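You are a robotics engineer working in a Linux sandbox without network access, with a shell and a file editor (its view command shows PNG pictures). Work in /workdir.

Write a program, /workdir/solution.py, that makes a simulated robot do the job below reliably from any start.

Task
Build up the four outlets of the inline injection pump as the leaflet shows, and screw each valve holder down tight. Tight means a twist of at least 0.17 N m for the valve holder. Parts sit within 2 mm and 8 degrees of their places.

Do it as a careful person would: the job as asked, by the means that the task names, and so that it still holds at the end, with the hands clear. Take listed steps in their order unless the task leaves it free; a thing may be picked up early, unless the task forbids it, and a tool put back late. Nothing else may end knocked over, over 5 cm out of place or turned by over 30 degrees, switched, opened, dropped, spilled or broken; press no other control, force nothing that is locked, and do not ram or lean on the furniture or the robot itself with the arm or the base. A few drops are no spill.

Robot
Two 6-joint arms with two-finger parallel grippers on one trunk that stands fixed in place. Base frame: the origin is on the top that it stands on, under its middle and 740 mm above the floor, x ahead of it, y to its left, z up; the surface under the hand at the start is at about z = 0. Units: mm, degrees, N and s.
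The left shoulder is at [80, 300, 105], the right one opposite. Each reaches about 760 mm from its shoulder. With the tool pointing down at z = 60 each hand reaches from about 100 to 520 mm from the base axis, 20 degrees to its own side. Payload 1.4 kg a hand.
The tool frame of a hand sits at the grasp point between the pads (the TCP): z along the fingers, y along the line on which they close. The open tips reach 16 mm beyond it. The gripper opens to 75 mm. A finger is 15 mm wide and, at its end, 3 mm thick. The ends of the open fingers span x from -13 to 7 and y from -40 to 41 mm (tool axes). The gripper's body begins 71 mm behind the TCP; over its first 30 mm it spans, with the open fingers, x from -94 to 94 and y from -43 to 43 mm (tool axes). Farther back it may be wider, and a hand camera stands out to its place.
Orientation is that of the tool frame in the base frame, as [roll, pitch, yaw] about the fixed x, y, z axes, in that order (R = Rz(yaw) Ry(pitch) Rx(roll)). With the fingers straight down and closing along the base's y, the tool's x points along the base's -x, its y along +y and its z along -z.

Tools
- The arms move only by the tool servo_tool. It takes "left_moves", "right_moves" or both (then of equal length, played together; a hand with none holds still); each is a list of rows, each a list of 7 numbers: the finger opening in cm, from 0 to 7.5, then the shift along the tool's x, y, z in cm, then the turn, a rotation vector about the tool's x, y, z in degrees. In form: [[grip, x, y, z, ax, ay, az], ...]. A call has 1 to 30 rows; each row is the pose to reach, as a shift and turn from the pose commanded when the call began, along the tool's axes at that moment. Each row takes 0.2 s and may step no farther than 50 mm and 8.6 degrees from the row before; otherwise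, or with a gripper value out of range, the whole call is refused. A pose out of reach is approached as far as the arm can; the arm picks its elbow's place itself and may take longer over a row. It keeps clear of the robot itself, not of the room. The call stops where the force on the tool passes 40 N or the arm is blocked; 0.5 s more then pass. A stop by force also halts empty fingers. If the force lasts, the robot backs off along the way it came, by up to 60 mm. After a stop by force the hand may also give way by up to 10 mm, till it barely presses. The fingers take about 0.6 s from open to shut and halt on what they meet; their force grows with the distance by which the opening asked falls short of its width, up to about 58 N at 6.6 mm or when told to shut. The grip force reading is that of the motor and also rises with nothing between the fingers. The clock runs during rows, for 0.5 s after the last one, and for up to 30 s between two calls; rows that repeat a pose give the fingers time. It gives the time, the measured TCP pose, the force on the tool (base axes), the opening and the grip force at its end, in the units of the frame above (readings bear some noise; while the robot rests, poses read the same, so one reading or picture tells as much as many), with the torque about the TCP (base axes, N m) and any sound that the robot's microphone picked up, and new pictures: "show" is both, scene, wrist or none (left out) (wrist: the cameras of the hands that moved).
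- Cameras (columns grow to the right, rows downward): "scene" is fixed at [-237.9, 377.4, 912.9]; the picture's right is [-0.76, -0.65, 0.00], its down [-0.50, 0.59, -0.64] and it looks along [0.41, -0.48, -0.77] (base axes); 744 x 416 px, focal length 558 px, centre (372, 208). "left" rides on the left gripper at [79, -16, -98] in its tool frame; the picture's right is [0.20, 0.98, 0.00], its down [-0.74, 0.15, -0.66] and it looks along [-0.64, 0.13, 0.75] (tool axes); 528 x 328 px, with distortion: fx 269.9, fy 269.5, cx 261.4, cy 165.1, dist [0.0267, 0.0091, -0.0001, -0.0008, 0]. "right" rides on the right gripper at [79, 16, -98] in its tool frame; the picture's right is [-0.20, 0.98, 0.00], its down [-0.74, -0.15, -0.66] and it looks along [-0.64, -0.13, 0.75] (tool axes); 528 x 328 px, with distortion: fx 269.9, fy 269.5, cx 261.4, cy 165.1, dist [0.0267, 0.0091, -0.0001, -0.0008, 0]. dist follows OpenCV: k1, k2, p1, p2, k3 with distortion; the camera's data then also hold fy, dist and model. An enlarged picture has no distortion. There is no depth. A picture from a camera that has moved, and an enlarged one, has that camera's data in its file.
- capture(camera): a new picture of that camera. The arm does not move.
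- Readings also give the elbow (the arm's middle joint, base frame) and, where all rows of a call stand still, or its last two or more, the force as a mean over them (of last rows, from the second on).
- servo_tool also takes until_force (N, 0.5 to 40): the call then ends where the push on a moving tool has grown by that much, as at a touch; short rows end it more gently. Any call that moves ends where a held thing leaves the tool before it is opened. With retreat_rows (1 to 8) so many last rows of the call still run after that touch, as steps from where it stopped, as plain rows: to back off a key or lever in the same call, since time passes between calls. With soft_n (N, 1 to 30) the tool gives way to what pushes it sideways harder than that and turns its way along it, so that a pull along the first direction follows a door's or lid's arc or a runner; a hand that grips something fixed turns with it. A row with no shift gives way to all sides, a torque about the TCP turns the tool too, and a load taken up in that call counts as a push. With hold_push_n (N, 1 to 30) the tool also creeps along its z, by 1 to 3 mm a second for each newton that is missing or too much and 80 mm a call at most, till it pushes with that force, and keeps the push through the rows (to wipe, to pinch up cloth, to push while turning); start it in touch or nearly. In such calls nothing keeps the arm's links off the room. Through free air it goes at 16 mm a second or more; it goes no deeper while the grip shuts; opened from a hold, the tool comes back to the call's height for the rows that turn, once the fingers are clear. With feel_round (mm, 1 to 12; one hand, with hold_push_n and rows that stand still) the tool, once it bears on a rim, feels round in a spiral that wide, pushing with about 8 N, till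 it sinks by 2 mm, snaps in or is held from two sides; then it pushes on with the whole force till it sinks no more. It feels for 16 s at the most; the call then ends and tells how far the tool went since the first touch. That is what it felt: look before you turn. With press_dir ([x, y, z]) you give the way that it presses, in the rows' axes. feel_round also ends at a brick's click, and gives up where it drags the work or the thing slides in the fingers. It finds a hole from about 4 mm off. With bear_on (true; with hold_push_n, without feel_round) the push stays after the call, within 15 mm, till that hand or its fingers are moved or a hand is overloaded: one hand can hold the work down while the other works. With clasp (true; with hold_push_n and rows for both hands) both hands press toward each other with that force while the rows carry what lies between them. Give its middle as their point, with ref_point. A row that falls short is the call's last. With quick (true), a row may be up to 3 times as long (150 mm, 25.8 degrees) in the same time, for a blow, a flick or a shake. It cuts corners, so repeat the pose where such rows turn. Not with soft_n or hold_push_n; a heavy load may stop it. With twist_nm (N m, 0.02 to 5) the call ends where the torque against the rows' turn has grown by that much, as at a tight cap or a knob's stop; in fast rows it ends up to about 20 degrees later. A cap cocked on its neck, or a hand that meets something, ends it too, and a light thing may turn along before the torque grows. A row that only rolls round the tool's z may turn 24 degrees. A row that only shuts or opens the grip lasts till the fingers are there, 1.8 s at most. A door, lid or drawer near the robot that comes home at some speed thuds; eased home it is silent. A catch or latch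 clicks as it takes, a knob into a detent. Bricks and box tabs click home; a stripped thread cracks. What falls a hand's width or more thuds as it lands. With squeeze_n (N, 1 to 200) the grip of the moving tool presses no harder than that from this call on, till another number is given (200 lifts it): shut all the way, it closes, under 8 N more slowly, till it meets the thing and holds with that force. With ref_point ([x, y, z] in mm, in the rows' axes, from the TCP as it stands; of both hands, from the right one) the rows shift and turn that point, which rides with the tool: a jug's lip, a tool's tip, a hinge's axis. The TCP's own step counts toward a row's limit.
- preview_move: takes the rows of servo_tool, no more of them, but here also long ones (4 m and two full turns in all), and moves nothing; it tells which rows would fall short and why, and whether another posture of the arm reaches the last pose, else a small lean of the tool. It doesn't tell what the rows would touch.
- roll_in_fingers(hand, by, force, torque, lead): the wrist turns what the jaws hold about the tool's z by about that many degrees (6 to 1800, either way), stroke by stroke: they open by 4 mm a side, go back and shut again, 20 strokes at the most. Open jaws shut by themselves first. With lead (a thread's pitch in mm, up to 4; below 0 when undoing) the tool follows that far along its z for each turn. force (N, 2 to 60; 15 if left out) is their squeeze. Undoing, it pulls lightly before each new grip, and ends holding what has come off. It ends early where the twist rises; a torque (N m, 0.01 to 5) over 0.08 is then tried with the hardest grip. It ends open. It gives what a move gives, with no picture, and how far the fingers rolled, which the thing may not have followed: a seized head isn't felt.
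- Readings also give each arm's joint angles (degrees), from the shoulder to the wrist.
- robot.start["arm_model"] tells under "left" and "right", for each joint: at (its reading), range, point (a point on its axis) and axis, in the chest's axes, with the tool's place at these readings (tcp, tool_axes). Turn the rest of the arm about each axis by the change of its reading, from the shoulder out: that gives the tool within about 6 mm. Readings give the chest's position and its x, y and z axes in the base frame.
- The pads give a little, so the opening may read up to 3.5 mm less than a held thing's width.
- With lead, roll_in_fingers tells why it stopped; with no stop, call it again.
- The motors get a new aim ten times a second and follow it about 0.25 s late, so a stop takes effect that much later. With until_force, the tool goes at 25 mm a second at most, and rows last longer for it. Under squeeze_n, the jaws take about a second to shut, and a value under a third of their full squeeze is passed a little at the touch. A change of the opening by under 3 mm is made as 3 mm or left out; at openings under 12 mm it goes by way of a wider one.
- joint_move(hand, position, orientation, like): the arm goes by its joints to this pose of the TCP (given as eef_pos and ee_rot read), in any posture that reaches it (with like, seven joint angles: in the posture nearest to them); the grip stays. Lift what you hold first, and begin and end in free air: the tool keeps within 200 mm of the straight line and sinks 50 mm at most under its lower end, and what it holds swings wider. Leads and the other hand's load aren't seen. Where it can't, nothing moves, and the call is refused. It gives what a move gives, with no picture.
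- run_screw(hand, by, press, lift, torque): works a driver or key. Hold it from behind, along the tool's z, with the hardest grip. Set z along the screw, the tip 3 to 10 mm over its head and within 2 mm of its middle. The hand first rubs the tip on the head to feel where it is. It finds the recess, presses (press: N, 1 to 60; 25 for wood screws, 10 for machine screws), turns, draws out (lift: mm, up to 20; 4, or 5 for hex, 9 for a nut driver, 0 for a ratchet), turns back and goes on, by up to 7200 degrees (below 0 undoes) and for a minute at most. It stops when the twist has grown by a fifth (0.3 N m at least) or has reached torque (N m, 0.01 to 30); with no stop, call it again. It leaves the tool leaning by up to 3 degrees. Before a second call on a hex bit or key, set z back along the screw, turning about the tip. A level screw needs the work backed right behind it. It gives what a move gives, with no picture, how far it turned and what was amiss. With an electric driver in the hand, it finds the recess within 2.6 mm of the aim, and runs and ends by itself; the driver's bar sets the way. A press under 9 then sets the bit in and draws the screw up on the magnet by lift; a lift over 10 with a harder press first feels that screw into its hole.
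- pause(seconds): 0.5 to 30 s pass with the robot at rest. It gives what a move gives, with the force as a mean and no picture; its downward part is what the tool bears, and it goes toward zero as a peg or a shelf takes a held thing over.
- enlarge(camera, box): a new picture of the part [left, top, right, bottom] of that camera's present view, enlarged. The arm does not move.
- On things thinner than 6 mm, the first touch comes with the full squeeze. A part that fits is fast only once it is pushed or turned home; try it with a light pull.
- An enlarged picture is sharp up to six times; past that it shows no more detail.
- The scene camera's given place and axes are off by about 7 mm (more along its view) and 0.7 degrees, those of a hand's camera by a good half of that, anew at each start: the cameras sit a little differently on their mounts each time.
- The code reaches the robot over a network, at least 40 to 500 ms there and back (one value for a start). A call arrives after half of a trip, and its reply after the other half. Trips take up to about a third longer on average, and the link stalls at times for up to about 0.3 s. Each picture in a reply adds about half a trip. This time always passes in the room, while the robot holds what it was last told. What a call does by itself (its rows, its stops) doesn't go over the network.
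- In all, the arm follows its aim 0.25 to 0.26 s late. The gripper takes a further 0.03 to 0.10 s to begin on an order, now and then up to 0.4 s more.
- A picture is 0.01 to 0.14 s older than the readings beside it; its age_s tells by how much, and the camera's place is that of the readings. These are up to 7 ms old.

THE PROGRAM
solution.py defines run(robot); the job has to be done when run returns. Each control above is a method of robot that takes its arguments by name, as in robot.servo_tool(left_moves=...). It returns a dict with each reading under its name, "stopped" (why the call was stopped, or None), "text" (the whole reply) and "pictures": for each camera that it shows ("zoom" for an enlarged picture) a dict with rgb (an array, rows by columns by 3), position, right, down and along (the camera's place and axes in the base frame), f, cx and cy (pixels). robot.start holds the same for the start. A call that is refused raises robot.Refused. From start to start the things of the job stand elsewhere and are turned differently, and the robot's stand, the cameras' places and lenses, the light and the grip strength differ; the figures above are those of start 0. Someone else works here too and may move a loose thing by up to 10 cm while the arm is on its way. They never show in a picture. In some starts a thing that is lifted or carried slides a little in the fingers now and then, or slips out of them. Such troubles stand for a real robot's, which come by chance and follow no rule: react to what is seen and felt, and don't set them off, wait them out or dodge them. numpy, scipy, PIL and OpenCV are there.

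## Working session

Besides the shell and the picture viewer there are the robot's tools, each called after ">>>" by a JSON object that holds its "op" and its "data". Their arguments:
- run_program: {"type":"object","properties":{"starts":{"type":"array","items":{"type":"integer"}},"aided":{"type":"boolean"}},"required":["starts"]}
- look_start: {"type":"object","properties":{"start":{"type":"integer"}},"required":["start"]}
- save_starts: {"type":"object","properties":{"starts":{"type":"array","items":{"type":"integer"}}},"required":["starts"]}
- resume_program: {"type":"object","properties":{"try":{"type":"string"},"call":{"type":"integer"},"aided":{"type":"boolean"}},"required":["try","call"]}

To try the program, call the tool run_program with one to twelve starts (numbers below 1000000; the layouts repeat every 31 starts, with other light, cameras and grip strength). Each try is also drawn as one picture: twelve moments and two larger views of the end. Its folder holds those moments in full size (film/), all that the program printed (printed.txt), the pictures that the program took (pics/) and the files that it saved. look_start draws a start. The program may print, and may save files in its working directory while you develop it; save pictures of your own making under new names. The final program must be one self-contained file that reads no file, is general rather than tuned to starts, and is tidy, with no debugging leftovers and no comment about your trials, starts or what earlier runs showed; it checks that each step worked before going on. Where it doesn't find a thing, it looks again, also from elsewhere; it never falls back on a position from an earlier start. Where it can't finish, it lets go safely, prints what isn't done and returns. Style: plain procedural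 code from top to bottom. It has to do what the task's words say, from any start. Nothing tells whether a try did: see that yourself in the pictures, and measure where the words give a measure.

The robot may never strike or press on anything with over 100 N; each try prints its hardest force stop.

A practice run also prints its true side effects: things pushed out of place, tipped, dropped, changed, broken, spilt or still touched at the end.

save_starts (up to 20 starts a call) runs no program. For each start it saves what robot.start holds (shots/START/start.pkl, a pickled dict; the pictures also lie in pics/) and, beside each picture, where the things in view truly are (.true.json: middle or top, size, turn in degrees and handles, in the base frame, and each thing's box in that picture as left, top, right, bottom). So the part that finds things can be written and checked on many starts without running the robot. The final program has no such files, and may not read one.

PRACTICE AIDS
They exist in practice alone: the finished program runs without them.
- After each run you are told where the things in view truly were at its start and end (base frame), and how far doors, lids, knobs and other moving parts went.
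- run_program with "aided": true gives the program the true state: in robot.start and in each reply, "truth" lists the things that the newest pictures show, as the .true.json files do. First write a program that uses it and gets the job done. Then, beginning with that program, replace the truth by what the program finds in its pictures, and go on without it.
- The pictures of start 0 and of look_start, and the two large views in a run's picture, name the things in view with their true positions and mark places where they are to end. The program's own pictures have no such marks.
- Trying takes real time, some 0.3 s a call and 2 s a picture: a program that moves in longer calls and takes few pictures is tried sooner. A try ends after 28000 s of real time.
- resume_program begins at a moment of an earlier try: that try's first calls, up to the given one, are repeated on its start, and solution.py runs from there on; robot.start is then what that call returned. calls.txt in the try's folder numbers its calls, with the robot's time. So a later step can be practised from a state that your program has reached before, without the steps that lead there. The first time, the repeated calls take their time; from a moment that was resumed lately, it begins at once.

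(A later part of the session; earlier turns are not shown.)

```bash
cd /workdir && cat src/g_survey.py src/b_shapes.py; cat dl.py; cat dev/rec.py
```

```text
# ---------------------------------------------------------------- finding the work

def kind(name, form, colour, height, home, width, waist, bite, gates, release, seat, play, rests, slack):
    """colour: its brightness and colour contrasts, less those of the table.
    home: the row on the board and the height of the foot there.
    width, waist, bite: the fingers close on that width at that height, and their tips reach so far beyond it.
    gates, release, seat: the foot's heights over the pump where it may catch, where it is let go and where it sits.
    play: how much higher it may seem in a picture and still be in place.
    rests: the leans at which it rests on a flat top. slack: the lean from which it falls back on its foot."""
    return SimpleNamespace(**locals(), reversible=form is WASHER or form is SPRING)


BLACK, STEEL, COPPER, BRASS = (-1.15, -0.19, -0.08), (-0.45, -0.13, -0.04), (-0.45, 0.66, -0.14), (-0.45, 0.57, 0.24)
KINDS = [kind('pump barrel', BARREL, BLACK, 47.3, (-78, 12), 22, 43, 5, (0, -22.5), -34, -60, 6, (0, 85.4, 180), 3),
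         kind('delivery valve', VALVE, STEEL, 22.3, (-22, 12), 14, 11.3, 4.3, (0,), -5.5, -12.7, 3, (0, 109), 28),
         kind('copper washer', WASHER, COPPER, 2, (30, 20), 22, 1, 2.3, (9.5, 5), 0.6, -8.5, 3.5, (0,), 45),
         kind('valve spring', SPRING, BLACK, 19, (80, 12), 11.5, 13, 5, (9.5,), 4, 3.3, 7.5, (0, 90), 14),
         kind('valve holder', HOLDER, BRASS, 47, None, 22, 27, 5, (22, 3.5), -1.4, -7, 7.5, (0, 90), 10)]
SQUEEZE = 35


def bore(i, z=0.0, yaw=0.0):
    return S.pump.pose @ flat(BORES[i], 0, z, yaw)


def scene_pictures():
    """The scene camera's view, in four enlarged pieces."""
    h, w = S.robot.start['pictures']['scene']['rgb'].shape[:2]
    boxes = [[x * w, y * h, (x + 0.53) * w, (y + 0.53) * h] for x in (0, 0.47) for y in (0, 0.47)]
    return [prepare(S.robot.enlarge(camera='scene', box=b)['pictures']['zoom']) for b in boxes]


def spot(pics, anchor, centre, half, yaws):
    """Set the pump's or the board's rough pose from the pictures."""
    T = sweep(pics, anchor.form, np.r_[centre[:2], anchor.height], half, 3, yaws)
    found = fit(pics, [(T, anchor.form)], [], T, (5, 5, 0.1, 0.5, 0.5, 3), (5, 4, 3))
    anchor.pose = anchor.spotted = level(found.motion @ T, anchor.height)


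def face_pump(pics):
    """Turn the pump's pose round if its governor, which has the colour of its top, shows at the other end."""
    top, governor = grid((0, 0), (100, 0), 50, 0)[0], grid((-128, 0), (10, 20), 5, -15).reshape(-1, 3)
    poses, misfits = [S.pump.pose, S.pump.pose @ flat(0, 0, 0, 180)], []
    for T in poses:
        misfit = [1.0]
        for pic in pics:
            a, b = (p[in_view(pic, p) & ~hidden(p, pic.camera[:3, 3], pic.cover)]
                    for p in (apply(T, top), apply(T, governor)))
            if len(a):
                misfit += list(norm((colours(pic, b) - np.median(colours(pic, a), 0)) * (0.3, 1, 1), axis=1))
        misfits.append(np.mean(np.minimum(misfit, 0.4)))
    S.pump.pose = poses[np.argmin(misfits)]


def overviews(anchor):
    half, z = ((90, 90), 25) if anchor is S.board else ((110, 22), 1)
    points = apply(anchor.pose, grid((0, 0), half, 22, z).reshape(-1, 3))
    screens = [(a.pose, a.form) for a in (S.pump, S.board) if a is not anchor]
    return [view[0] for view in views_of(points, 4, (200, 240, 290), screens)]


def surroundings(pics):
    """More pictures, so that with the given ones they show the work and the table all round it."""
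    places = CELLS[::5, ::5].reshape(-1, 3)
    places = places[(distances(places, things(), 200) < 170) & (norm(places - foot_of(S.arm), axis=1) < 500)]
    places[:, 2] = floor_under(places) + 6
    places = places[(distances(places, obstacles()) > 3) & (places[:, 0] > 0)]
    screens, near, more = things()[:2] + furniture(), norm(places[:, None] - places, axis=2) < 100, []
    wanted = np.prod([1 - shows(aim(pic), places, screens) for pic in pics], axis=0)
    while len(more) < 12 and (near @ wanted).max() > 5:
        patch = near[(near @ wanted).argmax()]
        way = best_view(np.average(places, 0, wanted * patch), (250, 310),
                        lambda pic: wanted * (0.3 + patch) @ shows(pic, places, screens), [], True)
        if way:
            follow(way, 75, show='wrist')
            more += pictures()
            wanted *= 1 - shows(more[-1], places, screens)
        wanted[patch] *= 0.7
    return more


def measure(pics, reaches):
    """Calibrate on pictures of the pump and the board, which may show so many degrees off, round by round."""
    earlier = S.sightings
    for reach in reaches:
        S.sightings = list(earlier)
        for pic, anchor in itertools.product(pics, (S.pump, S.board)):
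            S.fix = np.eye(4)
            found = locate([aim(pic)], anchor, reach)
            if found.score > 0.55 and found.count > (200 if anchor is S.pump else 800):
                S.sightings.append(found.sighting)
        calibrate()
    for anchor in (S.pump, S.board):
        need(sum(s.anchor is anchor for s in S.sightings) > 1, f'the {anchor.name} was not found')


def find_again(anchor):
    """Find the pump or the board after it has been moved."""
    former = SimpleNamespace(**vars(anchor))
    for s in S.sightings:
        if s.anchor is anchor:
            s.anchor = former
    yaws = yaw_of(anchor.pose) + np.arange(-45, 46, 3.0)
    spot(overviews(anchor) + scene_pictures(), anchor, anchor.pose[:3, 3], (130, 130), yaws)
    measure(overviews(anchor), (6, 4))


def choose_arm(hand):
    S.arm, S.other = arm_of(hand), arm_of('left' if hand == 'right' else 'right')
    raw = S.robot.start['pictures'][hand]
    note(S.robot.start)
    S.camera = inv(reading()) @ from_axes(raw['right'], raw['down'], raw['along'], raw['position'])
    S.lens, S.aim = hand_picture(raw, S.q, 75), S.q


def make_room():
    """Draw the hand on the pump's side back from the leaflets, and swing the other aside if it is near the board."""
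    hands = ('left', 'right') if S.pump.pose[1, 3] < 0 else ('right', 'left')
    for hand, back, aside in zip(hands, ((-30, 0, 110), (-100, 0, 50)), (55, 0)):
        choose_arm(hand)
        if not aside or abs(foot_of(S.arm)[1] - S.board.pose[1, 3]) < 420:
            q = within_reach(pose(back) @ tool(), S.q)
            follow([S.q, q, q - (aside, 0, 0, 0, 0, 0)])


def survey():
    """Find the pump and the board, and calibrate the arm and its camera on them."""
    pics = scene_pictures()
    for anchor in (S.pump, S.board):
        spot(pics, anchor, (300, 0), (250, 820), np.arange(0, 360, 4.0))
    face_pump(pics)
    make_room()
    seen = overviews(S.board) + overviews(S.pump)
    find_fingers(seen)
    measure(seen, (10, 4, 3))
    more = surroundings(seen)
    measure(more, (4,))
    S.before = [aim(pic) for pic in seen + more]
    map_table(S.before)
    search(S.before)
    S.at_first = things()[2:]


def begin(robot):
    S.robot, S.cal, S.fix, S.held, S.sightings = robot, np.zeros(len(EXPECTED)), np.eye(4), None, []
    S.opening, S.bare, S.taken, S.moved, S.barred, S.back = 75, False, False, None, [], 0
    S.last_seen, S.knocked, S.in_vain = None, False, []
    choose_arm('right')
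    S.table = SimpleNamespace(name='table', pose=np.eye(4))
    S.pump = SimpleNamespace(name='pump', form=PUMP, height=PUMP_TOP, pose=None)
    S.board = SimpleNamespace(name='parts board', form=BOARD, height=0.0, pose=None)
    S.parts = [SimpleNamespace(kind=k, anchor=k.home and S.board, place=k.home and flat(k.home[0], v, k.home[1]),
                               bore=None, done=False, tries=0, misses=0) for k in KINDS for v in COLUMNS]


# ---------------------------------------------------------------- the bare table

CELL = 5.0
CELLS = grid((200, 0), (350, 850), CELL, 0)


def map_table(pics):
    """Mark where the pictures show bare table, and where they show only something else."""
    places, shown = CELLS.reshape(-1, 3), []
    for pic in pics:
        eye = pic.camera[:3, 3]
        seen = in_view(pic, places) & (norm(places - eye, axis=1) < 2.2 * eye[2])
        seen[seen] = ~hidden(places[seen] + (0, 0, 1), eye, things() + pic.cover)
        uv = project(pic, CELLS)
        rough = cv2.dilate(np.sqrt((pic.gx ** 2 + pic.gy ** 2).sum(2)), None)
        shown.append((seen.reshape(CELLS.shape[:2]), sample(cv2.blur(pic.im, (3, 3)), uv), sample(rough, uv)))
    if S.bare is False:
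        near = distances(places, things()).reshape(CELLS.shape[:2]) < 50
        S.beige = np.median(np.vstack([colour[seen & near] for seen, colour, _ in shown]), 0)
    for seen, colour, rough in shown:
        plain = (norm((colour - S.beige) * (0.08, 1, 1), axis=2) < 0.09) & (rough < 0.05)
        S.bare, S.taken = S.bare | seen & plain, S.taken | seen & ~plain


def over_clutter(points):
    """Whether any of the points is low over a part of the table that is not bare."""
    cells = np.round((points[points[:, 2] < 40, :2] - CELLS[0, 0, :2]) / CELL).astype(int)
    clutter = cv2.morphologyEx((S.taken & ~S.bare).astype('u1'), cv2.MORPH_OPEN, np.ones((3, 3)))
    return clutter[cells[:, 1].clip(0, len(clutter) - 1), cells[:, 0].clip(0, len(clutter[0]) - 1)].any()


def free_spots(count):
    """Places on the bare table, in easy reach and with room about them, the best first."""
    bare = cv2.morphologyEx(S.bare.astype('u1'), cv2.MORPH_CLOSE, np.ones((2, 2)))
    room = cv2.distanceTransform(bare, cv2.DIST_L2, 3) * CELL
    reach = norm(CELLS - foot_of(S.arm), axis=2)
    usable = (room > 22) & (reach > 150) & (reach < 400)
    solids = [(T, form) for T, form in obstacles() if form is not TABLE]
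    if usable.any():
        room[usable] = np.minimum(room[usable] + 10, distances(CELLS[usable] + (0, 0, 5), solids))
    merit, spots = np.where(usable & (room > 30), room - np.abs(reach - 240) / 5, -np.inf), []
    while len(spots) < count and merit.max() > -np.inf:
        spots.append(CELLS[np.unravel_index(merit.argmax(), merit.shape)])
        merit[norm(CELLS - spots[-1], axis=2) < 45] = -np.inf
    return spots


# ---------------------------------------------------------------- shapes
# A shape has edges (rings, lines and rods, whose outline depends on the view), convex solids that hide things and
# stand in the hand's way, and marks: the level edges by which it is swept for.

def shape(edges, bodies, marks=None, step=2.5):
    bodies = [np.asarray(points, float) for points in bodies]
    corners = np.vstack(bodies) if bodies else np.zeros((1, 3))
    middle = (corners.min(0) + corners.max(0)) / 2
    return SimpleNamespace(edges=edges, marks=marks, step=step, corners=corners, middle=middle,
                           radius=norm(corners - middle, axis=1).max(),
                           solids=[np.unique(ConvexHull(points).equations.round(5), axis=0) for points in bodies])


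def box(x0, x1, y0, y1, z0, z1):
    return [(x, y, z) for x in (x0, x1) for y in (y0, y1) for z in (z0, z1)]


def polygon(r, z, sides):
    return [(r * np.cos(a), r * np.sin(a), z) for a in np.arange(sides) * 2 * np.pi / sides]


def post(r, z0, z1, sides=20):
    return polygon(r, z0, sides) + polygon(r, z1, sides)


def ring(r, z, x=0.0, y=0.0):
    return [('ring', np.array([x, y, z], float), r)]


def line(a, b):
    return [('line', np.array(a, float), np.array(b, float))]


def rod(a, b, r, outward=None):
    return [('rod', np.array(a, float), np.array(b, float), r, outward)]


def loop(points):
    return sum((line(a, b) for a, b in zip(points, points[1:] + points[:1])), [])


def rectangle(x0, x1, y0, y1, z):
    return loop([(x0, y0, z), (x1, y0, z), (x1, y1, z), (x0, y1, z)])


def rounded_block(x, y, z0, z1, r):
    """The top and upright edges of a block with rounded edges."""
    edges = []
    for s in (1, -1):
        edges += rod((r - x, s * (y - r), z1 - r), (x - r, s * (y - r), z1 - r), r, (0, s, 1))
        edges += rod((s * (x - r), r - y, z1 - r), (s * (x - r), y - r, z1 - r), r, (s, 0, 1))
        for t in (1, -1):
            edges += rod((s * (x - r), t * (y - r), z0), (s * (x - r), t * (y - r), z1 - r), r, (s, t, 0))
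    return edges


def turned(pieces, edges=(), bodies=(), step=1.4):
    """A turned part, from the convex pieces of its profile, each a list of (radius, height), and what else it has."""
    edges = list(edges)
    for piece in pieces:
        edges += sum((ring(r, z) for r, z in piece), [])
        for (r, low), (next_r, high) in zip(piece, piece[1:]):
            if r == next_r and high - low > 2.2:
                edges += rod((0, 0, low + 0.5), (0, 0, high - 0.5), r)
    return shape(edges, [sum((polygon(r, z, 20) for r, z in piece), []) for piece in pieces] + list(bodies), step=step)


def outline(edges, step, eye):
    """Points along the edges as seen from the eye, and the edges' directions there."""
    points, ways = [], []
    for kind, a, b, *rest in edges:
        if kind == 'ring':
            n = max(10, int(2 * np.pi * b / step))
            c, s = np.cos((np.arange(n) + 0.5) * 2 * np.pi / n), np.sin((np.arange(n) + 0.5) * 2 * np.pi / n)
            points.append(a + b * np.array([c, s, 0 * c]).T)
            ways.append(np.array([-s, c, 0 * c]).T)
            continue
        n, way = max(2, int(norm(b - a) / step / 1.5)), unit(b - a)
        along = a + np.outer((np.arange(n) + 0.5) / n, b - a)
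        shifts = [np.zeros(3)]
        if kind == 'rod':
            r, outward = rest
            toward = eye - a - way * (way @ (eye - a))
            c = min(0.999, r / (norm(toward) + 1e-9))
            across = np.sqrt(1 - c * c) * np.cross(way, unit(toward))
            normals = [c * unit(toward) + s * across for s in (1, -1)]
            shifts = [r * m for m in normals if outward is None or m @ outward > 1]
        for shift in shifts:
            points.append(along + shift)
            ways.append(np.tile(way, (n, 1)))
    return np.vstack(points), np.vstack(ways)


def hidden(points, eye, things):
    """Which points the things (pose, shape) hide from the eye."""
    out, rays = np.zeros(len(points), bool), unit(points - eye)
    for T, form in things:
        middle = apply(T, form.middle) - eye
        near = ~out & (middle @ middle - (rays @ middle) ** 2 < form.radius ** 2)
        if not near.any():
            continue
        p, e = apply(inv(T), points[near]), apply(inv(T), eye)
        hit = np.zeros(len(p), bool)
        for planes in form.solids:
            start = p @ planes[:, :3].T + planes[:, 3] + 0.06
            rate = (e - p) @ planes[:, :3].T
            t = -start / np.where(np.abs(rate) < 1e-9, 1e-9, rate)
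            hit |= np.where(rate < 0, t, 0).max(1).clip(0) < np.where(rate >= 0, t, 1).min(1).clip(max=1)
        if form is PUMP:
            mouth = p + (e - p) * (-p[:, 2:] / (e[2] - p[:, 2:]))
            for u in BORES:
                hit &= ~((norm(p[:, :2] - (u, 0), axis=1) < 11.4) & (norm(mouth[:, :2] - (u, 0), axis=1) < 10.9))
        out[near] = hit
    return out


def distances(points, things, most=60.0):
    """How far each point lies outside the things, or a little less."""
    best = np.full(len(points), float(most))
    for T, form in things:
        if norm(points - apply(T, form.middle), axis=1).min() < form.radius + most:
            p = apply(inv(T), points)
            for planes in form.solids:
                best = np.minimum(best, (p @ planes[:, :3].T + planes[:, 3]).max(1))
    return best


@functools.cache
def fingers(width, margin):
    """The two fingers and the gripper's body in the tool frame, grown by a margin."""
    bodies = [box(-60, 12, -70, 70, -92, -62)]
    for s in (1, -1):
        for sections in ([(15.5 + margin, -6, 3.0), (-5, -22, 6.6)], [(-5, -22, 6.6), (-66, -80, 30)]):
            bodies.append([(x, s * y, z) for z, back, thick in sections for x in (6.7 + margin, back - margin)
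                           for y in (width / 2 - margin, width / 2 + thick + margin)])
    return shape([], bodies)


# The fingertips' reach beyond the tool's origin, and the turn that points the fingers down.
TIP = 17.5
FLIP = pose(turn=(0, 180, 0))

# The pump's frame lies in its top face, x along the bores and away from the governor.
PUMP_TOP = 125.5
BORES = (-75.0, -25.0, 25.0, 75.0)
MOUTHS = sum((ring(11.45, 0, u) for u in BORES), [])
PUMP = shape(
    MOUTHS + sum((ring(16.5, 0.2, u) for u in BORES), []) + rounded_block(105, 24, -58, 0, 3)
    + rectangle(-119.5, 119.5, -54.7, 54.7, -113),
    [box(-104, 104, -23, 23, -110, -0.1), box(-104, 104, -32, 32, -113, -61), box(-89, 89, -27, 0, -60, -24),
     box(-149, -105, -36, 36, -113, -15), box(100, 142, -27, 27, -113, -61), box(-119, 119, -54, 54, -126, -113.3)],
    MOUTHS * 2 + rectangle(-104, 104, -23, 23, 0) + rectangle(-147, -108, -34, 34, -15)
    + line((-110, -55, -113), (110, -55, -113)))

# The parts' frames lie at their feet, z up.
BARREL = turned([[(6.5, 0), (8, 1.5), (8, 38.6)], [(11, 38.9), (11, 46.8), (10.5, 47.3)]], ring(4, 47.4))
VALVE = turned([[(11, 0.3), (11, 3.6), (10.8, 4.3)], [(7, 4.3), (7, 15.05), (6.1, 16.35)],
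                [(3, 16.35), (3, 20.9), (1.85, 22.3)]])
WASHER = turned([[(11.1, 0.4), (11.1, 1.65)]], ring(7.45, 1.75) + ring(7.45, 0.3))
SPRING = turned([[(5.75, 1.2), (5.75, 17.9)]], ring(3.75, 18.3) + ring(3.75, 0.8), step=1.0)
HOLDER = turned(
    [[(10.95, 0.8), (10.95, 11.2)], [(5.95, 36.8), (5.95, 47.1)]],
    ring(10.25, 11.5) + rod((0, 0, 12.5), (0, 0, 17.5), 10.25) + ring(1.8, 47.2)
    + sum((loop(polygon(r, z, 6)) for r, z in ((12.7, 18.7), (12.7, 35.5), (12, 36.2))), [])
    + sum((line(a, a[:2] + (35,)) for a in polygon(12.7, 19.5, 6)), []),
    [post(12.7, 18.7, 35.5, 6) + polygon(12, 36.2, 6), post(10.2, 0, 18.7)])

# The board's frame lies on the table under its middle; the rows of parts follow each other along x.
COLUMNS = (-67.5, -22.5, 22.5, 67.5)
BOARD = shape(
    rectangle(-100, 100, -95, 95, 11.7) + rectangle(-95, -61, -90, 90, 44)
    + sum((rectangle(15, 45, v - 4, v + 4, 20) for v in COLUMNS), []),
    [box(-95, -61, -90, 90, 0, 44), box(-99, 99, -94, 94, 0, 11.7)] + [box(15, 45, v - 4, v + 4, 11, 20) for v in COLUMNS],
    rectangle(-100, 100, -95, 95, 12) + rectangle(-95, -61, -90, 90, 44)
    + sum((ring(11, 59, -78, v) + ring(11, 16, -22, v) + ring(11, 20, 30, v) + ring(6, 26, 80, v) for v in COLUMNS), []))

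CROWN = shape([], [box(-88, 88, -13, 13, 0, 45)])
IDLE_ARM = shape([], [post(50, 0, 450)])
TABLE = shape([], [box(-900, 900, -1200, 1200, -50, 0)])
MAST = shape([], [post(50, 0, 80), post(25, 0, 700)])
ARM_FOOT = shape([], [post(42, 0, 110), box(-40, 40, -100, 100, 0, 8)])
LEAFLETS = shape([], [[(x + 0.55 * z, y, z) for x in (0, 300) for y in (-900, 900) for z in (0, 270)]])


import pickle,glob,time,sys
exec(''.join(open(f).read() for f in sorted(glob.glob('/workdir/src/[a-y]_*.py'))))
from mont import mont
np.set_printoptions(linewidth=200,suppress=True)
def load(run):
    L=pickle.load(open(glob.glob('/workdir/runs/%s*/log.pkl'%run)[0],'rb'))
    for n,k,r in L:
        if isinstance(r,dict):
            for p in r['pictures'].values(): p['rgb']=cv2.imdecode(p['png'],1)
    return L
def draw(pic,things,others=[],s=2,im=None,col=(255,0,255)):
    if im is None: im=cv2.resize(pic.rgb,None,fx=s,fy=s,interpolation=cv2.INTER_CUBIC)
    p,w=seen_edges(pic,things,others)
    for u in (project(pic,p)+.5)*s-.5: cv2.circle(im,(int(u[0]*16),int(u[1]*16)),12,col,-1,cv2.LINE_AA,4)
    return im
def sheet(L,calls,out='/tmp/m1.png',cols=3,scale=1):
    ims=[]
    for c in calls:
        for p in L[c][2]['pictures'].values():
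            im=p['rgb'].copy();cv2.putText(im,str(c),(4,14),0,.5,(255,0,255),2);ims.append(im)
    mont(ims,out,cols,scale)
def track(L,show=None):
    begin(SimpleNamespace(start=L[0][2]));C=reading();out=[]
    for i,(n,k,r) in enumerate(L):
        if n!='servo_tool' or isinstance(r,str) or 'right_moves' not in k: continue
        q0=S.q;note(r);rows=np.array(k['right_moves']);path=[C@twist(x[1:]*(10,10,10,1,1,1)) for x in rows];C=path[-1]
        if r['stopped']: C=reading()
        qs=[];q=q0
        for P in path:
            z=solve(chain,P,q,S.arm.limits+[[-20],[20]]);q=q if z is None else z;qs.append(q)
        out.append((i,q0,np.array(qs),S.q))
        if show and i in show: print(i,len(rows),r['clock'],reading()[:3,3],'e',(reading()[:3,3]-C[:3,3]).round(1),'dq',(S.q-qs[-1]).round(2),'last',(qs[-1]-qs[max(-len(qs),-6)]).round(2),r['right_force'],r['right_width'],r['right_grip_force'],(r['stopped'] or '')[:40])
    return out
class _U(pickle.Unpickler):
    def persistent_load(s,n): return None if n=='robot' else KINDS[int(n[1])] if n[0]=='K' else globals()[n]
def ck(run,name):
    vars(S).update(_U(open(glob.glob('/workdir/runs/%s*/ck_%s.pkl'%(run,name))[0],'rb')).load())
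def pics_at(L,c):
    "hand pictures of call c (a move with show) and of the enlargements that follow"
    k=c
    while 'right_eef_pos' not in L[k][2]: k-=1
    note(L[k][2]);out=[]
    for j in range(c,len(L)):
        if j>c and L[j][0] not in('enlarge','capture'): break
        for n,p in L[j][2]['pictures'].items():
            if n=='right' or n=='zoom' and L[j][1]['camera']=='right': out.append(hand_picture(p,S.q,S.width))
    return out
_ck=ck
def ck(run,name):
    _ck(run,name);S.back=getattr(S,'back',0);S.aim=S.q
    for p in getattr(S,'before',[]): p.im=features(p.rgb,0.8);p.gx,p.gy=gradients(p.im);p.field=cv2.GaussianBlur(directions(p.im),(0,0),1.6)
    for p in S.parts: p.kind=[k for k in KINDS if k.name==p.kind.name][0]

# ======== practice-only recording wrapper
import sys as _sy, pickle as _pk, time as _tm, traceback as _tb, os as _os, builtins as _bi, glob as _gl
np.set_printoptions(suppress=True,linewidth=200)
_LOG=[];_N=[0];_OUT=[None];_HOOK=globals().get('_HOOK',[]);_RESUME=globals().get('_RESUME')
_T0=[_tm.time()];_SAID=[];_LIMIT=globals().get('_LIMIT',3600);_TROUBLES=globals().get('_TROUBLES',5)
def _log(*a):
    if _OUT[0] is None: _OUT[0]=open('detail.txt','w')
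    _bi.print('%4d'%_N[0],*a,file=_OUT[0],flush=True)
def print(*a):
    _SAID.append(str(a[0]));_log('##',*a);_bi.print(_N[0],*a)
    if _sy.exc_info()[0] not in(None,RuntimeError,KeyboardInterrupt) and str(a[0])[:7] in('Trouble','Stopped'): print(_tb.format_exc()[-900:])
def _pack(r):
    d=dict(r);d['pictures']={c:{**{k:v for k,v in p.items() if k!='rgb'},'png':cv2.imencode('.png',np.asarray(p['rgb']),[16,1])[1]} for c,p in r.get('pictures',{}).items()};return d
class _Rec:
    def __init__(s,r): s.r=r;s.start=r.start;s.Refused=r.Refused;_LOG.extend([('skip',{},'')]*_N[0]);_LOG.append(('start',{},_pack(r.start)))
    def __getattr__(s,n):
        f=getattr(s.r,n)
        def g(**k):
            for h in _HOOK: k=h(n,k) or k
            if _tm.time()-_T0[0]>_LIMIT or sum(l.startswith('Trouble') for l in _SAID)>_TROUBLES: raise KeyboardInterrupt('dev limit')
            try: r=f(**k)
            except s.Refused as e: _log('REFUSED',n,e);raise
            _LOG.append((n,k,_pack(r)));_N[0]+=1
            if r.get('stopped'): _log('   [stopped: %s]'%r['stopped'])
            if n=='servo_tool' and any(w in r['text'] for w in('thud','crack','click')): _log('   [sound]',[l for l in r['text'].split(chr(10)) if any(w in l for w in('thud','crack','click'))])
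            return r
        return g
def _ps(T): return '(%.1f %.1f %.1f lean %.0f head %.0f)'%(*T[:3,3],lean_of(T),np.degrees(np.arctan2(T[1,2],T[0,2])) if lean_of(T)>2 else yaw_of(T))
_ST=[]
def _trace(name,before=None,after=None):
    f=globals()[name]
    def g(*a,**k):
        if before: before(*a,**k)
        _ST.append(name);t=_tm.process_time()
        try: r=f(*a,**k)
        finally: _ST.pop()
        if after: after(r,_tm.process_time()-t,*a,**k)
        return r
    globals()[name]=g
def _tilt(h): return round(np.degrees(np.arctan2(h[0,2],-h[2,2])))
def _traces():
    _trace('advance',lambda:_save('%d'%_N[0]))
    _trace('recover',lambda p:(setattr(S,'_at',p),_save('%d'%_N[0]),delattr(S,'_at'),_log('RECOVER',p.round())))
    _trace('survey',None,lambda r,t:_log('survey',S.cal.round(1),_ps(S.pump.pose),_ps(S.board.pose),'cpu %.0f'%t))
    for n in('grip_for_bore','grip_to_set_aside'): _trace(n,None,lambda r,t,p,i='-':_log('PLAN',p.kind.name,'bore',i,_ps(pose_of(p)),r and('tilt',_tilt(r[1]),'yaw',round(yaw_of(r[0])),r[2]),'cpu %.1f'%t))
    _trace('washer_height',None,lambda r,t,*a:_log('    washer height',r))
    _trace('measure');_trace('locate',None,lambda r,t,pics,a,w=0:(not r.good or w or norm(r.x[:3])>2) and 'register' not in _ST and ('measure' not in _ST or w<4 and r.count>150) and 'locate_nearer' not in _ST and _log('     locate',a.name,w,r.x.round(1),round(r.score,2),r.count))
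    _trace('refit',None,lambda r,t,pics,p,*a:_ST and _ST[-1] in('watch','sits') and _log('   ',_ST[-1],r.x.round(1),round(r.score,2),r.count,*(('err',untwist(inv(S._goal())@tool()).round(1)) if _ST[-1]=='watch' else())))
    _trace('watch');_trace('register');_trace('locate_nearer')
    _trace('take',lambda p,turn,hold,w:setattr(S,'_goal',lambda:pose_of(p)@turn@hold),lambda r,t,p,turn,hold,w:_log('  taken',untwist(hold@inv(S.hold)).round(1),S.width))
    _trace('fit',None,lambda r,t,*a:_ST and _ST[-1]=='check_hold' and a[4][0]<1 and setattr(S,'_h',(r.x.round(1),round(r.score,2))))
    _trace('check_hold',lambda p:setattr(S,'_old',S.hold),lambda r,t,p:S._old is not S.hold and _log('    HOLD CHANGED',untwist(S._old@inv(S.hold)).round(1),*S._h))
    _trace('foot_in_bore',None,lambda r,t,i:_log('    foot',r.round(1),'held',*S._h,S.reply[S.arm.hand+'_force'],S.width))
    _trace('sits',None,lambda r,t,p:_log('  SITS' if r else '  NOT SITTING',p.kind.name,p.bore,'clock',S.reply['clock']))
    _trace('stir',lambda *a,**k:_log('    stir'))
    _trace('tap',lambda *a:print('tap'))
    _trace('set_aside',lambda:print('set aside',S.held.kind.name,_tilt(S.hold)))
    _trace('turn_holder',None,lambda r,t,i,h,z,a,**k:_log('    turn',round(a),np.round(r,1),'Mz',twist_felt(),S.reply[S.arm.hand+'_force'],S.width))
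    _trace('watch_holder',None,lambda r,t,*a,**k:_log('   holder',np.round(r,1)))
    _trace('screw',None,lambda r,t,p:_log('  TIGHT',p.bore,S.reply['clock']))
    _trace('identify',None,lambda r,t,pics,p,c:_log('    identify',p.kind.name,_ps(r.pose),round(r.score,2),'cpu %.1f'%t))
    _trace('examine',lambda c:(setattr(S,'_pt',c),_save('e%d'%_N[0]),_log('  examine',c.round())),lambda r,t,c:(_log if 'survey' in _ST else print)('examined',c.round(),r and (r.kind.name,_ps(pose_of(r)),r.bore)))
    _trace('search',None,lambda r,t,pics,*a:_log('  searched',len(pics),'cpu %.1f'%t,'missing',[p.kind.name for p in missing()]))
    _trace('look_again',None,lambda r,t:_log('  looked again',len(r),'of',len(S.before)))
_run=run
def run(robot):
    t=_T0[0]=_tm.time();_traces()
    try:
        if _RESUME:
            _N[0]=_RESUME[1];_restore(_Rec(robot),*_RESUME)
            if '_resumed' in globals(): _resumed()
            else:
                if hasattr(S,'_at'):
                    try: recover(vars(S).pop('_at'))
                    except RuntimeError as e: print('Trouble',e)
                build();withdraw()
        else: _run(_Rec(robot))
    except KeyboardInterrupt: print('dev limit')
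    except BaseException: print(_tb.format_exc()[-900:])
    print('clock',S.reply['clock'],'pics',sum(len(r['pictures']) for _,_,r in _LOG if isinstance(r,dict)),'real s',round(_tm.time()-t),'cpu',round(_tm.process_time()))
    _pk.dump(_LOG,open('log.pkl','wb'))
_NAMES=('PUMP','BOARD','BARREL','VALVE','WASHER','SPRING','HOLDER')
class _P(_pk.Pickler):
    def persistent_id(s,o):
        if o is getattr(S,'robot',None): return 'robot'
        if isinstance(o,SimpleNamespace):
            for n in _NAMES:
                if o is globals()[n]: return n
            for i,k in enumerate(KINDS):
                if o is k: return 'K%d'%i
class _U(_pk.Unpickler):
    def persistent_load(s,n): return None if n=='robot' else KINDS[int(n[1])] if n[0]=='K' else globals()[n]
def _save(name):
    slim=[SimpleNamespace(**{k:v for k,v in vars(p).items() if k not in('im','gx','gy','field')}) for p in getattr(S,'before',[])]
    _P(open('ck_%s.pkl'%name,'wb')).dump({**vars(S),'before':slim,'reply':None,'_goal':None,'_n':_N[0]});_log('ck')
def _restore(robot,run,name):
    d=_U(open(_gl.glob('/workdir/runs/%s*/ck_%s.pkl'%(run,name))[0],'rb')).load();vars(S).update({'in_vain':[],'at_first':[],'back':0,'last_seen':None,'knocked':False,**d});S.robot=robot;note(robot.start);S.aim=d.get('aim',S.q)
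    for p in S.parts: p.tries=getattr(p,'tries',0);p.done=getattr(p,'done',p.bore is not None)
    for p in S.before+[S.lens]: p.im=features(p.rgb,0.8);p.gx,p.gy=gradients(p.im);p.field=cv2.GaussianBlur(directions(p.im),(0,0),1.6);p.doubt=2.6
```

```bash
cd /workdir && ls runs | tail -20; ls runs/033_start0* | head -80 | tr '\n' ' '; tail -90 runs/033_start0*/detail.txt
```

```text
022_start6
023_start6
024_start6
025_start0
025_start1
026_start0
026_start1
026_start2
027_start11
027_start3
028_start11
029_start11
030_start11
030_start3
031_start3
032_start3
033_start0
033_start1
033_start5
033_start7
calls.txt ck_102.pkl ck_105.pkl ck_141.pkl ck_144.pkl ck_175.pkl ck_178.pkl ck_211.pkl ck_214.pkl ck_236.pkl ck_239.pkl ck_262.pkl ck_265.pkl ck_289.pkl ck_292.pkl ck_314.pkl ck_317.pkl ck_348.pkl ck_351.pkl ck_378.pkl ck_381.pkl ck_411.pkl ck_425.pkl ck_458.pkl ck_461.pkl ck_485.pkl ck_488.pkl ck_513.pkl ck_516.pkl ck_539.pkl ck_542.pkl ck_568.pkl ck_571.pkl ck_601.pkl ck_662.pkl ck_68.pkl ck_693.pkl ck_754.pkl ck_786.pkl ck_835.pkl ck_844.pkl ck_846.pkl ck_855.pkl ck_857.pkl ck_866.pkl ck_868.pkl ck_872.pkl ck_880.pkl ck_890.pkl ck_892.pkl ck_901.pkl ck_903.pkl ck_913.pkl ck_915.pkl ck_919.pkl ck_e39.pkl ck_e46.pkl ck_e53.pkl ck_e61.pkl ck_e873.pkl detail.txt film film.png log.pkl pics printed.txt solution.py  790    holder [-1.2 33.3]
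 793     turn 180 [  -2.  -326.1] Mz 0.04 [1.1, 0.6, -0.8] 21.6
 797    holder [-1.9 34.1]
 800     turn 180 [  -2.6 -326. ] Mz 0.04 [-0.3, -1.3, -0.3] 21.6
 805     turn 180 [  -3.4 -326. ] Mz 0.04 [0.8, 1.0, -0.5] 21.6
 810     turn 180 [  -4.1 -325.6] Mz 0.06 [1.6, 0.2, 3.2] 21.6
 815     turn 180 [  -4.9 -325.3] Mz 0.06 [1.4, 0.5, 0.5] 21.6
 819    holder [-4.9 34.7]
 822     turn 180 [  -5.7 -325. ] Mz 0.03 [-0.5, 0.6, 0.4] 21.6
 827     turn 180 [  -6.4 -325.2] Mz 0.05 [0.9, 0.2, 0.6] 21.6
 832    [stopped: stopped in row 10 (right hand): the torque grew by the amount asked; the commanded pose is now the measured one]
 832     turn 180 [  -6.7 -202.3] Mz -0.07 [0.8, 1.2, 2.0] 21.6
 833     turn 5 [ -6.7 156.1] Mz 0.31 [-0.6, 1.4, 2.5] 21.6
 835   TIGHT 1 1592.6
 835 ck
 838     sits [-0.7 -0.3  0.9  0.3  0.1 -0. ] 0.77 196
 838   SITS valve spring 0 clock 1599.9
 838 PLAN valve holder bore 0 (122.6 -223.4 0.8 lean 0 head -2) None cpu 2.6
 838 PLAN valve holder bore - (122.6 -223.4 0.8 lean 0 head -2) ('tilt', -16, 'yaw', 120, 22) cpu 1.4
 842     watch [-0.3 -0.1 -0.2  0.4 -0.4  0. ] 0.79 450 err [ 10.6  -1.  -43.8   0.2   0.3   0.7]
 844 ## Trouble: the arm has been stopped on its way.
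 844 ck
 844 RECOVER [ 125. -222.   24.]
 846 ck
 850     sits [-0.8 -0.3  1.  -0.  -0.1 -0. ] 0.76 196
 850   SITS valve spring 0 clock 1629.5
 850 PLAN valve holder bore 0 (124.7 -221.4 0.6 lean 0 head -2) None cpu 2.0
 850 PLAN valve holder bore - (124.7 -221.4 0.6 lean 0 head -2) ('tilt', -25, 'yaw', 120, 22) cpu 1.5
 854     watch [ 0.3 -0.1  0.5  0.1 -0.1  0. ] 0.79 414 err [ 18.9  -0.3 -43.4  -0.2   0.    0.2]
 855 ## Trouble: the arm has been stopped on its way.
 855 ck
 855 RECOVER [ 124. -223.   35.]
 857 ck
 861     sits [-0.6 -0.4  0.7 -0.1  0.3 -0. ] 0.77 196
 861   SITS valve spring 0 clock 1657.5
 861 PLAN valve holder bore 0 (123.7 -221.8 1.2 lean 0 head -2) None cpu 1.6
 861 PLAN valve holder bore - (123.7 -221.8 1.2 lean 0 head -2) ('tilt', -36, 'yaw', 120, 22) cpu 1.5
 865     watch [ 0.3 -0.2 -0.5  0.1 -0.7  1.2] 0.71 304 err [ 26.8   0.1 -38.7   0.   -0.    0.1]
 866 ## Trouble: the arm has been stopped on its way.
 866 ck
 866 RECOVER [ 124. -224.   47.]
 868 ck
 872     sits [-0.7 -0.3  1.  -0.2 -0.1 -0. ] 0.8 196
 872   SITS valve spring 0 clock 1685.2
 872 PLAN valve holder bore 0 (123.9 -220.7 0.6 lean 1 head -1) None cpu 1.5
 872 PLAN valve holder bore - (123.9 -220.7 0.6 lean 1 head -1) None cpu 1.5
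 872 ## Trouble: a valve holder lies where the fingers cannot get at it.
 872 ck
 872 RECOVER [ 209. -137.  178.]
 873 ck
 873   examine [ 124. -221.   24.]
 880     identify valve holder (123.2 -223.0 1.1 lean 0 head -1) 0.82 cpu 3.1
 880 ## examined [ 124. -221.   24.] ('valve holder', '(123.2 -223.0 1.1 lean 0 head -1)', None)
 880 ck
 884     sits [-0.8 -0.3  1.  -0.2 -0.1 -0. ] 0.78 196
 884   SITS valve spring 0 clock 1716.7
 884 PLAN valve holder bore 0 (123.2 -223.0 1.1 lean 0 head -1) None cpu 2.3
 884 PLAN valve holder bore - (123.2 -223.0 1.1 lean 0 head -1) ('tilt', -20, 'yaw', 120, 22) cpu 1.4
 888     watch [ 0.  -0.   0.2 -0.  -0.1 -0.7] 0.8 442 err [ 15.5  -0.1 -44.1   0.2  -0.2   0. ]
 890 ## Trouble: the arm has been stopped on its way.
 890 ck
 890 RECOVER [ 125. -222.   28.]
 892 ck
 896     sits [-0.7 -0.3  1.   0.3 -0.3 -0. ] 0.78 196
 896   SITS valve spring 0 clock 1746.3
 896 PLAN valve holder bore 0 (123.7 -222.2 1.3 lean 0 head -2) None cpu 2.0
 896 PLAN valve holder bore - (123.7 -222.2 1.3 lean 0 head -2) ('tilt', -30, 'yaw', 120, 22) cpu 1.5
 900     watch [-0.2  0.1 -0.4 -0.1  0.1 -1.4] 0.76 352 err [ 23.    0.4 -41.6  -0.2   0.    0.1]
 901 ## Trouble: the arm has been stopped on its way.
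 901 ck
 901 RECOVER [ 124. -224.   41.]
 903 ck
 907     sits [-0.8 -0.3  1.  -0.1 -0.2 -0. ] 0.81 196
 907   SITS valve spring 0 clock 1774.4
 907 PLAN valve holder bore 0 (123.3 -221.4 0.9 lean 0 head -4) None cpu 1.7
 907 PLAN valve holder bore - (123.3 -221.4 0.9 lean 0 head -4) ('tilt', -12, 'yaw', 120, 22) cpu 1.6
 911     watch [-0.2 -0.2 -0.4  0.1 -0.3  1.2] 0.8 458 err [  7.9  -0.6 -45.7   0.2  -0.2  -0.1]
 913 ## Trouble: the arm has been stopped on its way.
 913 ck
 913 RECOVER [ 125. -222.   23.]
 915 ck
 919     sits [-0.6 -0.2  0.7  0.2 -0.4 -0. ] 0.77 196
 919   SITS valve spring 0 clock 1805.6
 919 PLAN valve holder bore 0 (124.7 -221.8 0.5 lean 0 head -2) None cpu 1.5
 919 PLAN valve holder bore - (124.7 -221.8 0.5 lean 0 head -2) None cpu 1.5
 919 ## Trouble: a valve holder lies where the fingers cannot get at it.
 919 ck
 919 RECOVER [ 208. -136.  178.]
 919 ## dev limit
 919 ## clock 1805.6 pics 423 real s 1886 cpu 197
```

```bash
cd /workdir && cat src/c_vision.py; cat py.sh rs.sh mk.sh ed.py; nproc
```

```text
# ---------------------------------------------------------------- pictures

def features(rgb, blur):
    """Brightness and two colour contrasts, scaled so that their edges count about alike."""
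    im = cv2.GaussianBlur(rgb.astype('f4'), (0, 0), blur)
    log = np.log(im + 12)
    return np.dstack([np.sqrt(im.mean(2) + 10) / 5.5, 1.2 * (log[..., 0] - log[..., 2]),
                      2.5 * (log[..., 1] - log.mean(2))]).astype('f4')


def gradients(im):
    return cv2.Sobel(im, -1, 1, 0) / 8, cv2.Sobel(im, -1, 0, 1) / 8


def prepare(raw, camera=None):
    """A picture without distortion, with its gradients and its camera's pose."""
    rgb, f, centre = np.asarray(raw['rgb']), raw['f'], np.array([raw['cx'], raw['cy']]) - 0.5
    if 'dist' in raw:
        K = np.array([[f, 0, centre[0]], [0, raw['fy'], centre[1]], [0, 0, 1]])
        plain = np.array([[f, 0, centre[0]], [0, f, centre[1]], [0, 0, 1]])
        maps = cv2.initUndistortRectifyMap(K, np.array(raw['dist'], float), None, plain, rgb.shape[1::-1], cv2.CV_32FC1)
        rgb = cv2.remap(rgb, *maps, cv2.INTER_CUBIC, borderMode=cv2.BORDER_REPLICATE)
    if camera is None:
        camera = from_axes(raw['right'], raw['down'], raw['along'], raw['position'])
    im = features(rgb, 0.8)
    gx, gy = gradients(im)
    return SimpleNamespace(rgb=rgb, im=im, gx=gx, gy=gy, field=cv2.GaussianBlur(directions(im), (0, 0), 1.6),
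                           f=f, centre=centre, camera=camera, cover=[], changed=1, doubt=2.6)


def project(pic, points):
    p = apply(inv(pic.camera), points)
    return p[..., :2] / np.maximum(p[..., 2:], 1) * pic.f + pic.centre


def in_view(pic, points, margin=6):
    uv = project(pic, points)
    ahead = apply(inv(pic.camera), points)[..., 2] > 20
    return ahead & (uv > margin).all(-1) & (uv < np.array(pic.rgb.shape[1::-1]) - 1 - margin).all(-1)


def sample(im, uv):
    return cv2.remap(im, uv.astype('f4'), None, cv2.INTER_LINEAR)


def seen_edges(pic, things, others):
    """The things' edge points that the picture can show, with their pixels and their normals in the picture."""
    eye, points, ways = pic.camera[:3, 3], [], []
    for T, form in things:
        p, w = outline(form.edges, form.step, apply(inv(T), eye))
        points.append(apply(T, p))
        ways.append(w @ T[:3, :3].T)
    points, ways = np.vstack(points), np.vstack(ways)
    keep = in_view(pic, points)
    keep[keep] = ~hidden(points[keep], eye, things + others + pic.cover)
    return points[keep], ways[keep]


def normals_of(pic, points, ways):
    uv = project(pic, points)
    t = unit(project(pic, points + 0.1 * ways) - uv)
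    return uv, np.c_[t[:, 1], -t[:, 0]]


def contrast(pic, uv, normals):
    """The strength of edges across the normals at uv (points by places by 2)."""
    return norm(sample(pic.gx, uv) * normals[:, None, :1] + sample(pic.gy, uv) * normals[:, None, 1:], axis=2)


def nearest_edges(pic, uv, normals, reach):
    """How far along each normal the likeliest edge lies, and how clear it is."""
    steps = np.arange(-reach - 1, reach + 1.01, 0.5)
    places = uv[:, None] + normals[:, None] * steps[:, None]
    g = sum(contrast(pic, places + k * normals[:, None, ::-1] * (-1, 1), normals) for k in (-1.5, 0, 1.5)) / 3
    peaks = (g[:, 1:-1] >= g[:, :-2]) & (g[:, 1:-1] > g[:, 2:])
    merit = peaks * np.sqrt(g[:, 1:-1]) * np.exp(-0.5 * (steps[1:-1] / (0.7 * reach)) ** 2)
    i, j = np.arange(len(uv)), merit.argmax(1) + 1
    a, b, c = g[i, j - 1], g[i, j], g[i, j + 1]
    offset = steps[j] + np.clip(0.25 * (a - c) / np.minimum(a - 2 * b + c, -1e-9), -0.5, 0.5)
    return offset, (merit.max(1) > 0) * b * b / (b * b + 0.015 ** 2)


def support(pic, uv, normals):
    """From about 0 to 1 for each point: is there an edge that runs its way?"""
    across = contrast(pic, uv[:, None], normals)[:, 0] ** 2
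    along = contrast(pic, uv[:, None], normals[:, ::-1] * (-1, 1))[:, 0] ** 2
    return (across - along) / (across + along + 0.02 ** 2)


def fit(pics, things, others, pivot, sigma, reaches):
    """Move the things as one, about the pivot, till their edges lie on those in the pictures.

    sigma tells how far each of the six motions is to be expected; reaches are the search distances (mm), round by
    round. Gives the motion, what the pictures alone tell about it, and a score for the match.
    """
    prior, x = np.diag(1 / np.square(np.asarray(sigma, float))), np.zeros(6)
    motion, info, seen = np.eye(4), np.zeros((6, 6)), []
    for k, reach in enumerate(reaches):
        if k % 3 == 0:
            moved = [(motion @ T, form) for T, form in things]
            seen = [(pic, *seen_edges(pic, moved, others), inv(motion)) for pic in pics]
            seen = [entry for entry in seen if len(entry[1]) > 3]
        info, pull, frame = np.zeros((6, 6)), -prior @ x, motion @ pivot
        for pic, points, ways, back in seen:
            points = apply(motion @ back, points)
            uv, normals = normals_of(pic, points, ways)
            p = apply(inv(pic.camera), points)
            pixels = max(1.5, reach * pic.f / np.median(p[:, 2]))
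            offset, weight = nearest_edges(pic, uv, normals, pixels)
            weight = weight / (1 + (3 * offset / pixels) ** 2) / max(0.6, pixels / 3) ** 2
            g = np.c_[normals, -(normals * p[:, :2]).sum(1) / p[:, 2]] * pic.f / p[:, 2:] @ pic.camera[:3, :3].T
            J = np.c_[g @ frame[:3, :3], np.radians(np.cross(points - frame[:3, 3], g)) @ frame[:3, :3]]
            info += J.T @ (J * weight[:, None])
            pull += J.T @ (weight * offset)
        x += np.linalg.solve(info + prior, pull)
        motion = pivot @ twist(x) @ inv(pivot)
    marks = [support(pic, *normals_of(pic, apply(motion @ back, points), ways)) for pic, points, ways, back in seen]
    marks = np.concatenate(marks + [np.zeros(5)])
    return SimpleNamespace(motion=motion, x=x, info=info, score=marks.mean(), count=len(marks) - 5)


def grid(centre, half, cell, z):
    xs, ys = (centre[k] + np.arange(-round(half[k] / cell), round(half[k] / cell) + 1) * cell for k in (0, 1))
    return np.dstack(np.meshgrid(xs, ys) + (np.full((len(ys), len(xs)), z),))


def directions(im):
    """The direction of the edges in a picture, as a doubled angle."""
    gx, gy = gradients(im)
    field = np.dstack([(gx * gx - gy * gy).sum(2), 2 * (gx * gy).sum(2)])
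    return field / ((gx * gx + gy * gy).sum(2, keepdims=True) + 0.03 ** 2)


def align(pic, things, others, reach):
    """The turn about the camera, by up to reach degrees, that fits the things to the picture. Where the reach is wide,
    the camera's roll and its distance are in doubt as well."""
    points, ways = seen_edges(pic, things, others)
    if len(points) < 10:
        return np.eye(4)
    points, ways = (a[::1 + len(points) // 700] for a in (points, ways))
    x, y = normals_of(pic, points, ways)[1].T
    turns = Rotation.from_rotvec(grid((0, 0), (reach, reach), 160 / pic.f, 0).reshape(-1, 3), degrees=True).as_matrix()
    best = (-np.inf, None)
    for z, roll in itertools.product((-12, 0, 12), (-5, -2.5, 0, 2.5, 5)) if reach > 3 else [(0, 0)]:
        p = apply(flat(0, 0, z, roll) @ inv(pic.camera), points) @ turns.transpose(0, 2, 1)
        scores = (sample(pic.field, p[..., :2] / p[..., 2:] * pic.f + pic.centre) * np.c_[x * x - y * y, 2 * x * y]).sum((1, 2))
        turn = from_axes(*turns[scores.argmax()].T, (0, 0, 0))
        best = max(best, (scores.max(), turn @ flat(0, 0, z, roll)), key=lambda found: found[0])
    return pic.camera @ best[1] @ inv(pic.camera)


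def edge_field(pics, places, cell):
    """The direction of edges over a level grid of places, as the pictures show it."""
    total, count = 0, 0
    for pic in pics:
        pixels = cell * pic.f / norm(places.mean((0, 1)) - pic.camera[:3, 3])
        field = directions(sample(cv2.GaussianBlur(pic.im, (0, 0), max(0.3, 0.4 * pixels)), project(pic, places)))
        valid = cv2.erode(in_view(pic, places, 2).astype('u1'), None)[..., None]
        total = total + valid * field
        count = count + valid
    return cv2.GaussianBlur((total / np.maximum(count, 1)).astype('f4'), (0, 0), 0.6)


def match(field, points, ways, size):
    """How well edges through the points (in cells, within size) match the field, at each shift."""
    cells, (x, y) = np.round(points[:, :2]).astype(int).clip(-size, size) + size, unit(ways[:, :2]).T
    stamp = np.zeros((2 * size + 1, 2 * size + 1, 2), 'f4')
    np.add.at(stamp, (cells[:, 1], cells[:, 0]), np.c_[y * y - x * x, -2 * x * y])
    return cv2.matchTemplate(field, stamp, cv2.TM_CCORR)


def sweep(pics, form, centre, half, cell, yaws):
    """The upright pose within half of the centre at which the thing's marks match best."""
    points, ways = outline(form.marks, cell, np.zeros(3))
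    size = int(norm(points[:, :2], axis=1).max() / cell) + 2
    layers = [(points[:, 2] == h, edge_field(pics, grid(centre, np.add(half, size * cell), cell, centre[2] + h), cell))
              for h in np.unique(points[:, 2])]
    scores = np.array([sum(match(field, apply(turn, points[k]) / cell, apply(turn, ways[k]), size) for k, field in layers)
                       for turn in (flat(0, 0, 0, yaw) for yaw in yaws)])
    n, i, j = np.unravel_index(scores.argmax(), scores.shape)
    return flat(*(centre[:2] + (np.array([j, i]) - (np.array(scores.shape[:0:-1]) - 1) / 2) * cell), centre[2], yaws[n])


def colours(pic, points):
    """The picture's brightness and colour contrasts at the points."""
    return sample(pic.im, project(pic, points)[None])[0] if len(points) else np.zeros((0, 3))


def changes(pic, before):
    """Where the picture differs from an earlier one from the same posture, apart from the exposure and soft shadows."""
    grey = [cv2.cvtColor(p.rgb, cv2.COLOR_RGB2GRAY) for p in (pic, before)]
    flow = cv2.DISOpticalFlow_create(cv2.DISOPTICAL_FLOW_PRESET_MEDIUM).calc(*grey, None)
    pixels = np.dstack(np.meshgrid(*map(np.arange, grey[0].shape[::-1]))) + cv2.GaussianBlur(flow, (0, 0), 6)
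    now, then = pic.im, sample(before.im, pixels.clip(0, np.array(grey[0].shape[::-1]) - 1))
    then[..., 0] *= np.median(now[..., 0] / then[..., 0])
    then += (cv2.medianBlur((128.5 + 100 * (now - then)).clip(0, 255).astype('u1'), 91) - np.float32(128)) / 100
    beyond = [np.maximum(a - cv2.dilate(b, None), cv2.erode(b, None) - a) for a, b in ((now, then), (then, now))]
    changed = (norm(np.maximum(*beyond).clip(0), axis=2) > 0.11).astype('u1')
    return cv2.morphologyEx(cv2.medianBlur(changed, 3), cv2.MORPH_CLOSE, None)


#!/bin/bash
cd /workdir; PYTHONPATH=$PYTHONPATH:/workdir python3 "$@"
#!/bin/bash
# rs.sh run call [extra python]  -> solution.py that resumes from that checkpoint
cd /workdir; printf "\n\n_RESUME=('$1',$2)\n$3\n" > /tmp/res.py; ./mk.sh /tmp/res.py
#!/bin/bash
# mk.sh [extra files]  -> solution.py with the practice wrapper
cd /workdir; cat src/[a-y]_*.py "$@" dev/rec.py > solution.py; python3 -m py_compile solution.py && wc -l solution.py
def _f(f): return f if '/' in f else '/workdir/src/'+f+('' if f.endswith('.py') else '.py')
def sub(f,a,b):
    f=_f(f)
    s=open(f).read();assert s.count(a)==1,(f,s.count(a),a[:60]);open(f,'w').write(s.replace(a,b))
def redo(f,name,new):
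    "replace the top-level function name by new text ('' removes it)"
    import re
    f=_f(f)
    s=open(f).read();m=re.search(r'^(@[^\n]*\n)?def %s\(.*?(?=^\S|\Z)'%name,s,re.S|re.M);assert m,name
    open(f,'w').write(s[:m.start()]+(new.strip('\n')+'\n\n\n' if new else '')+s[m.end():])
2
```

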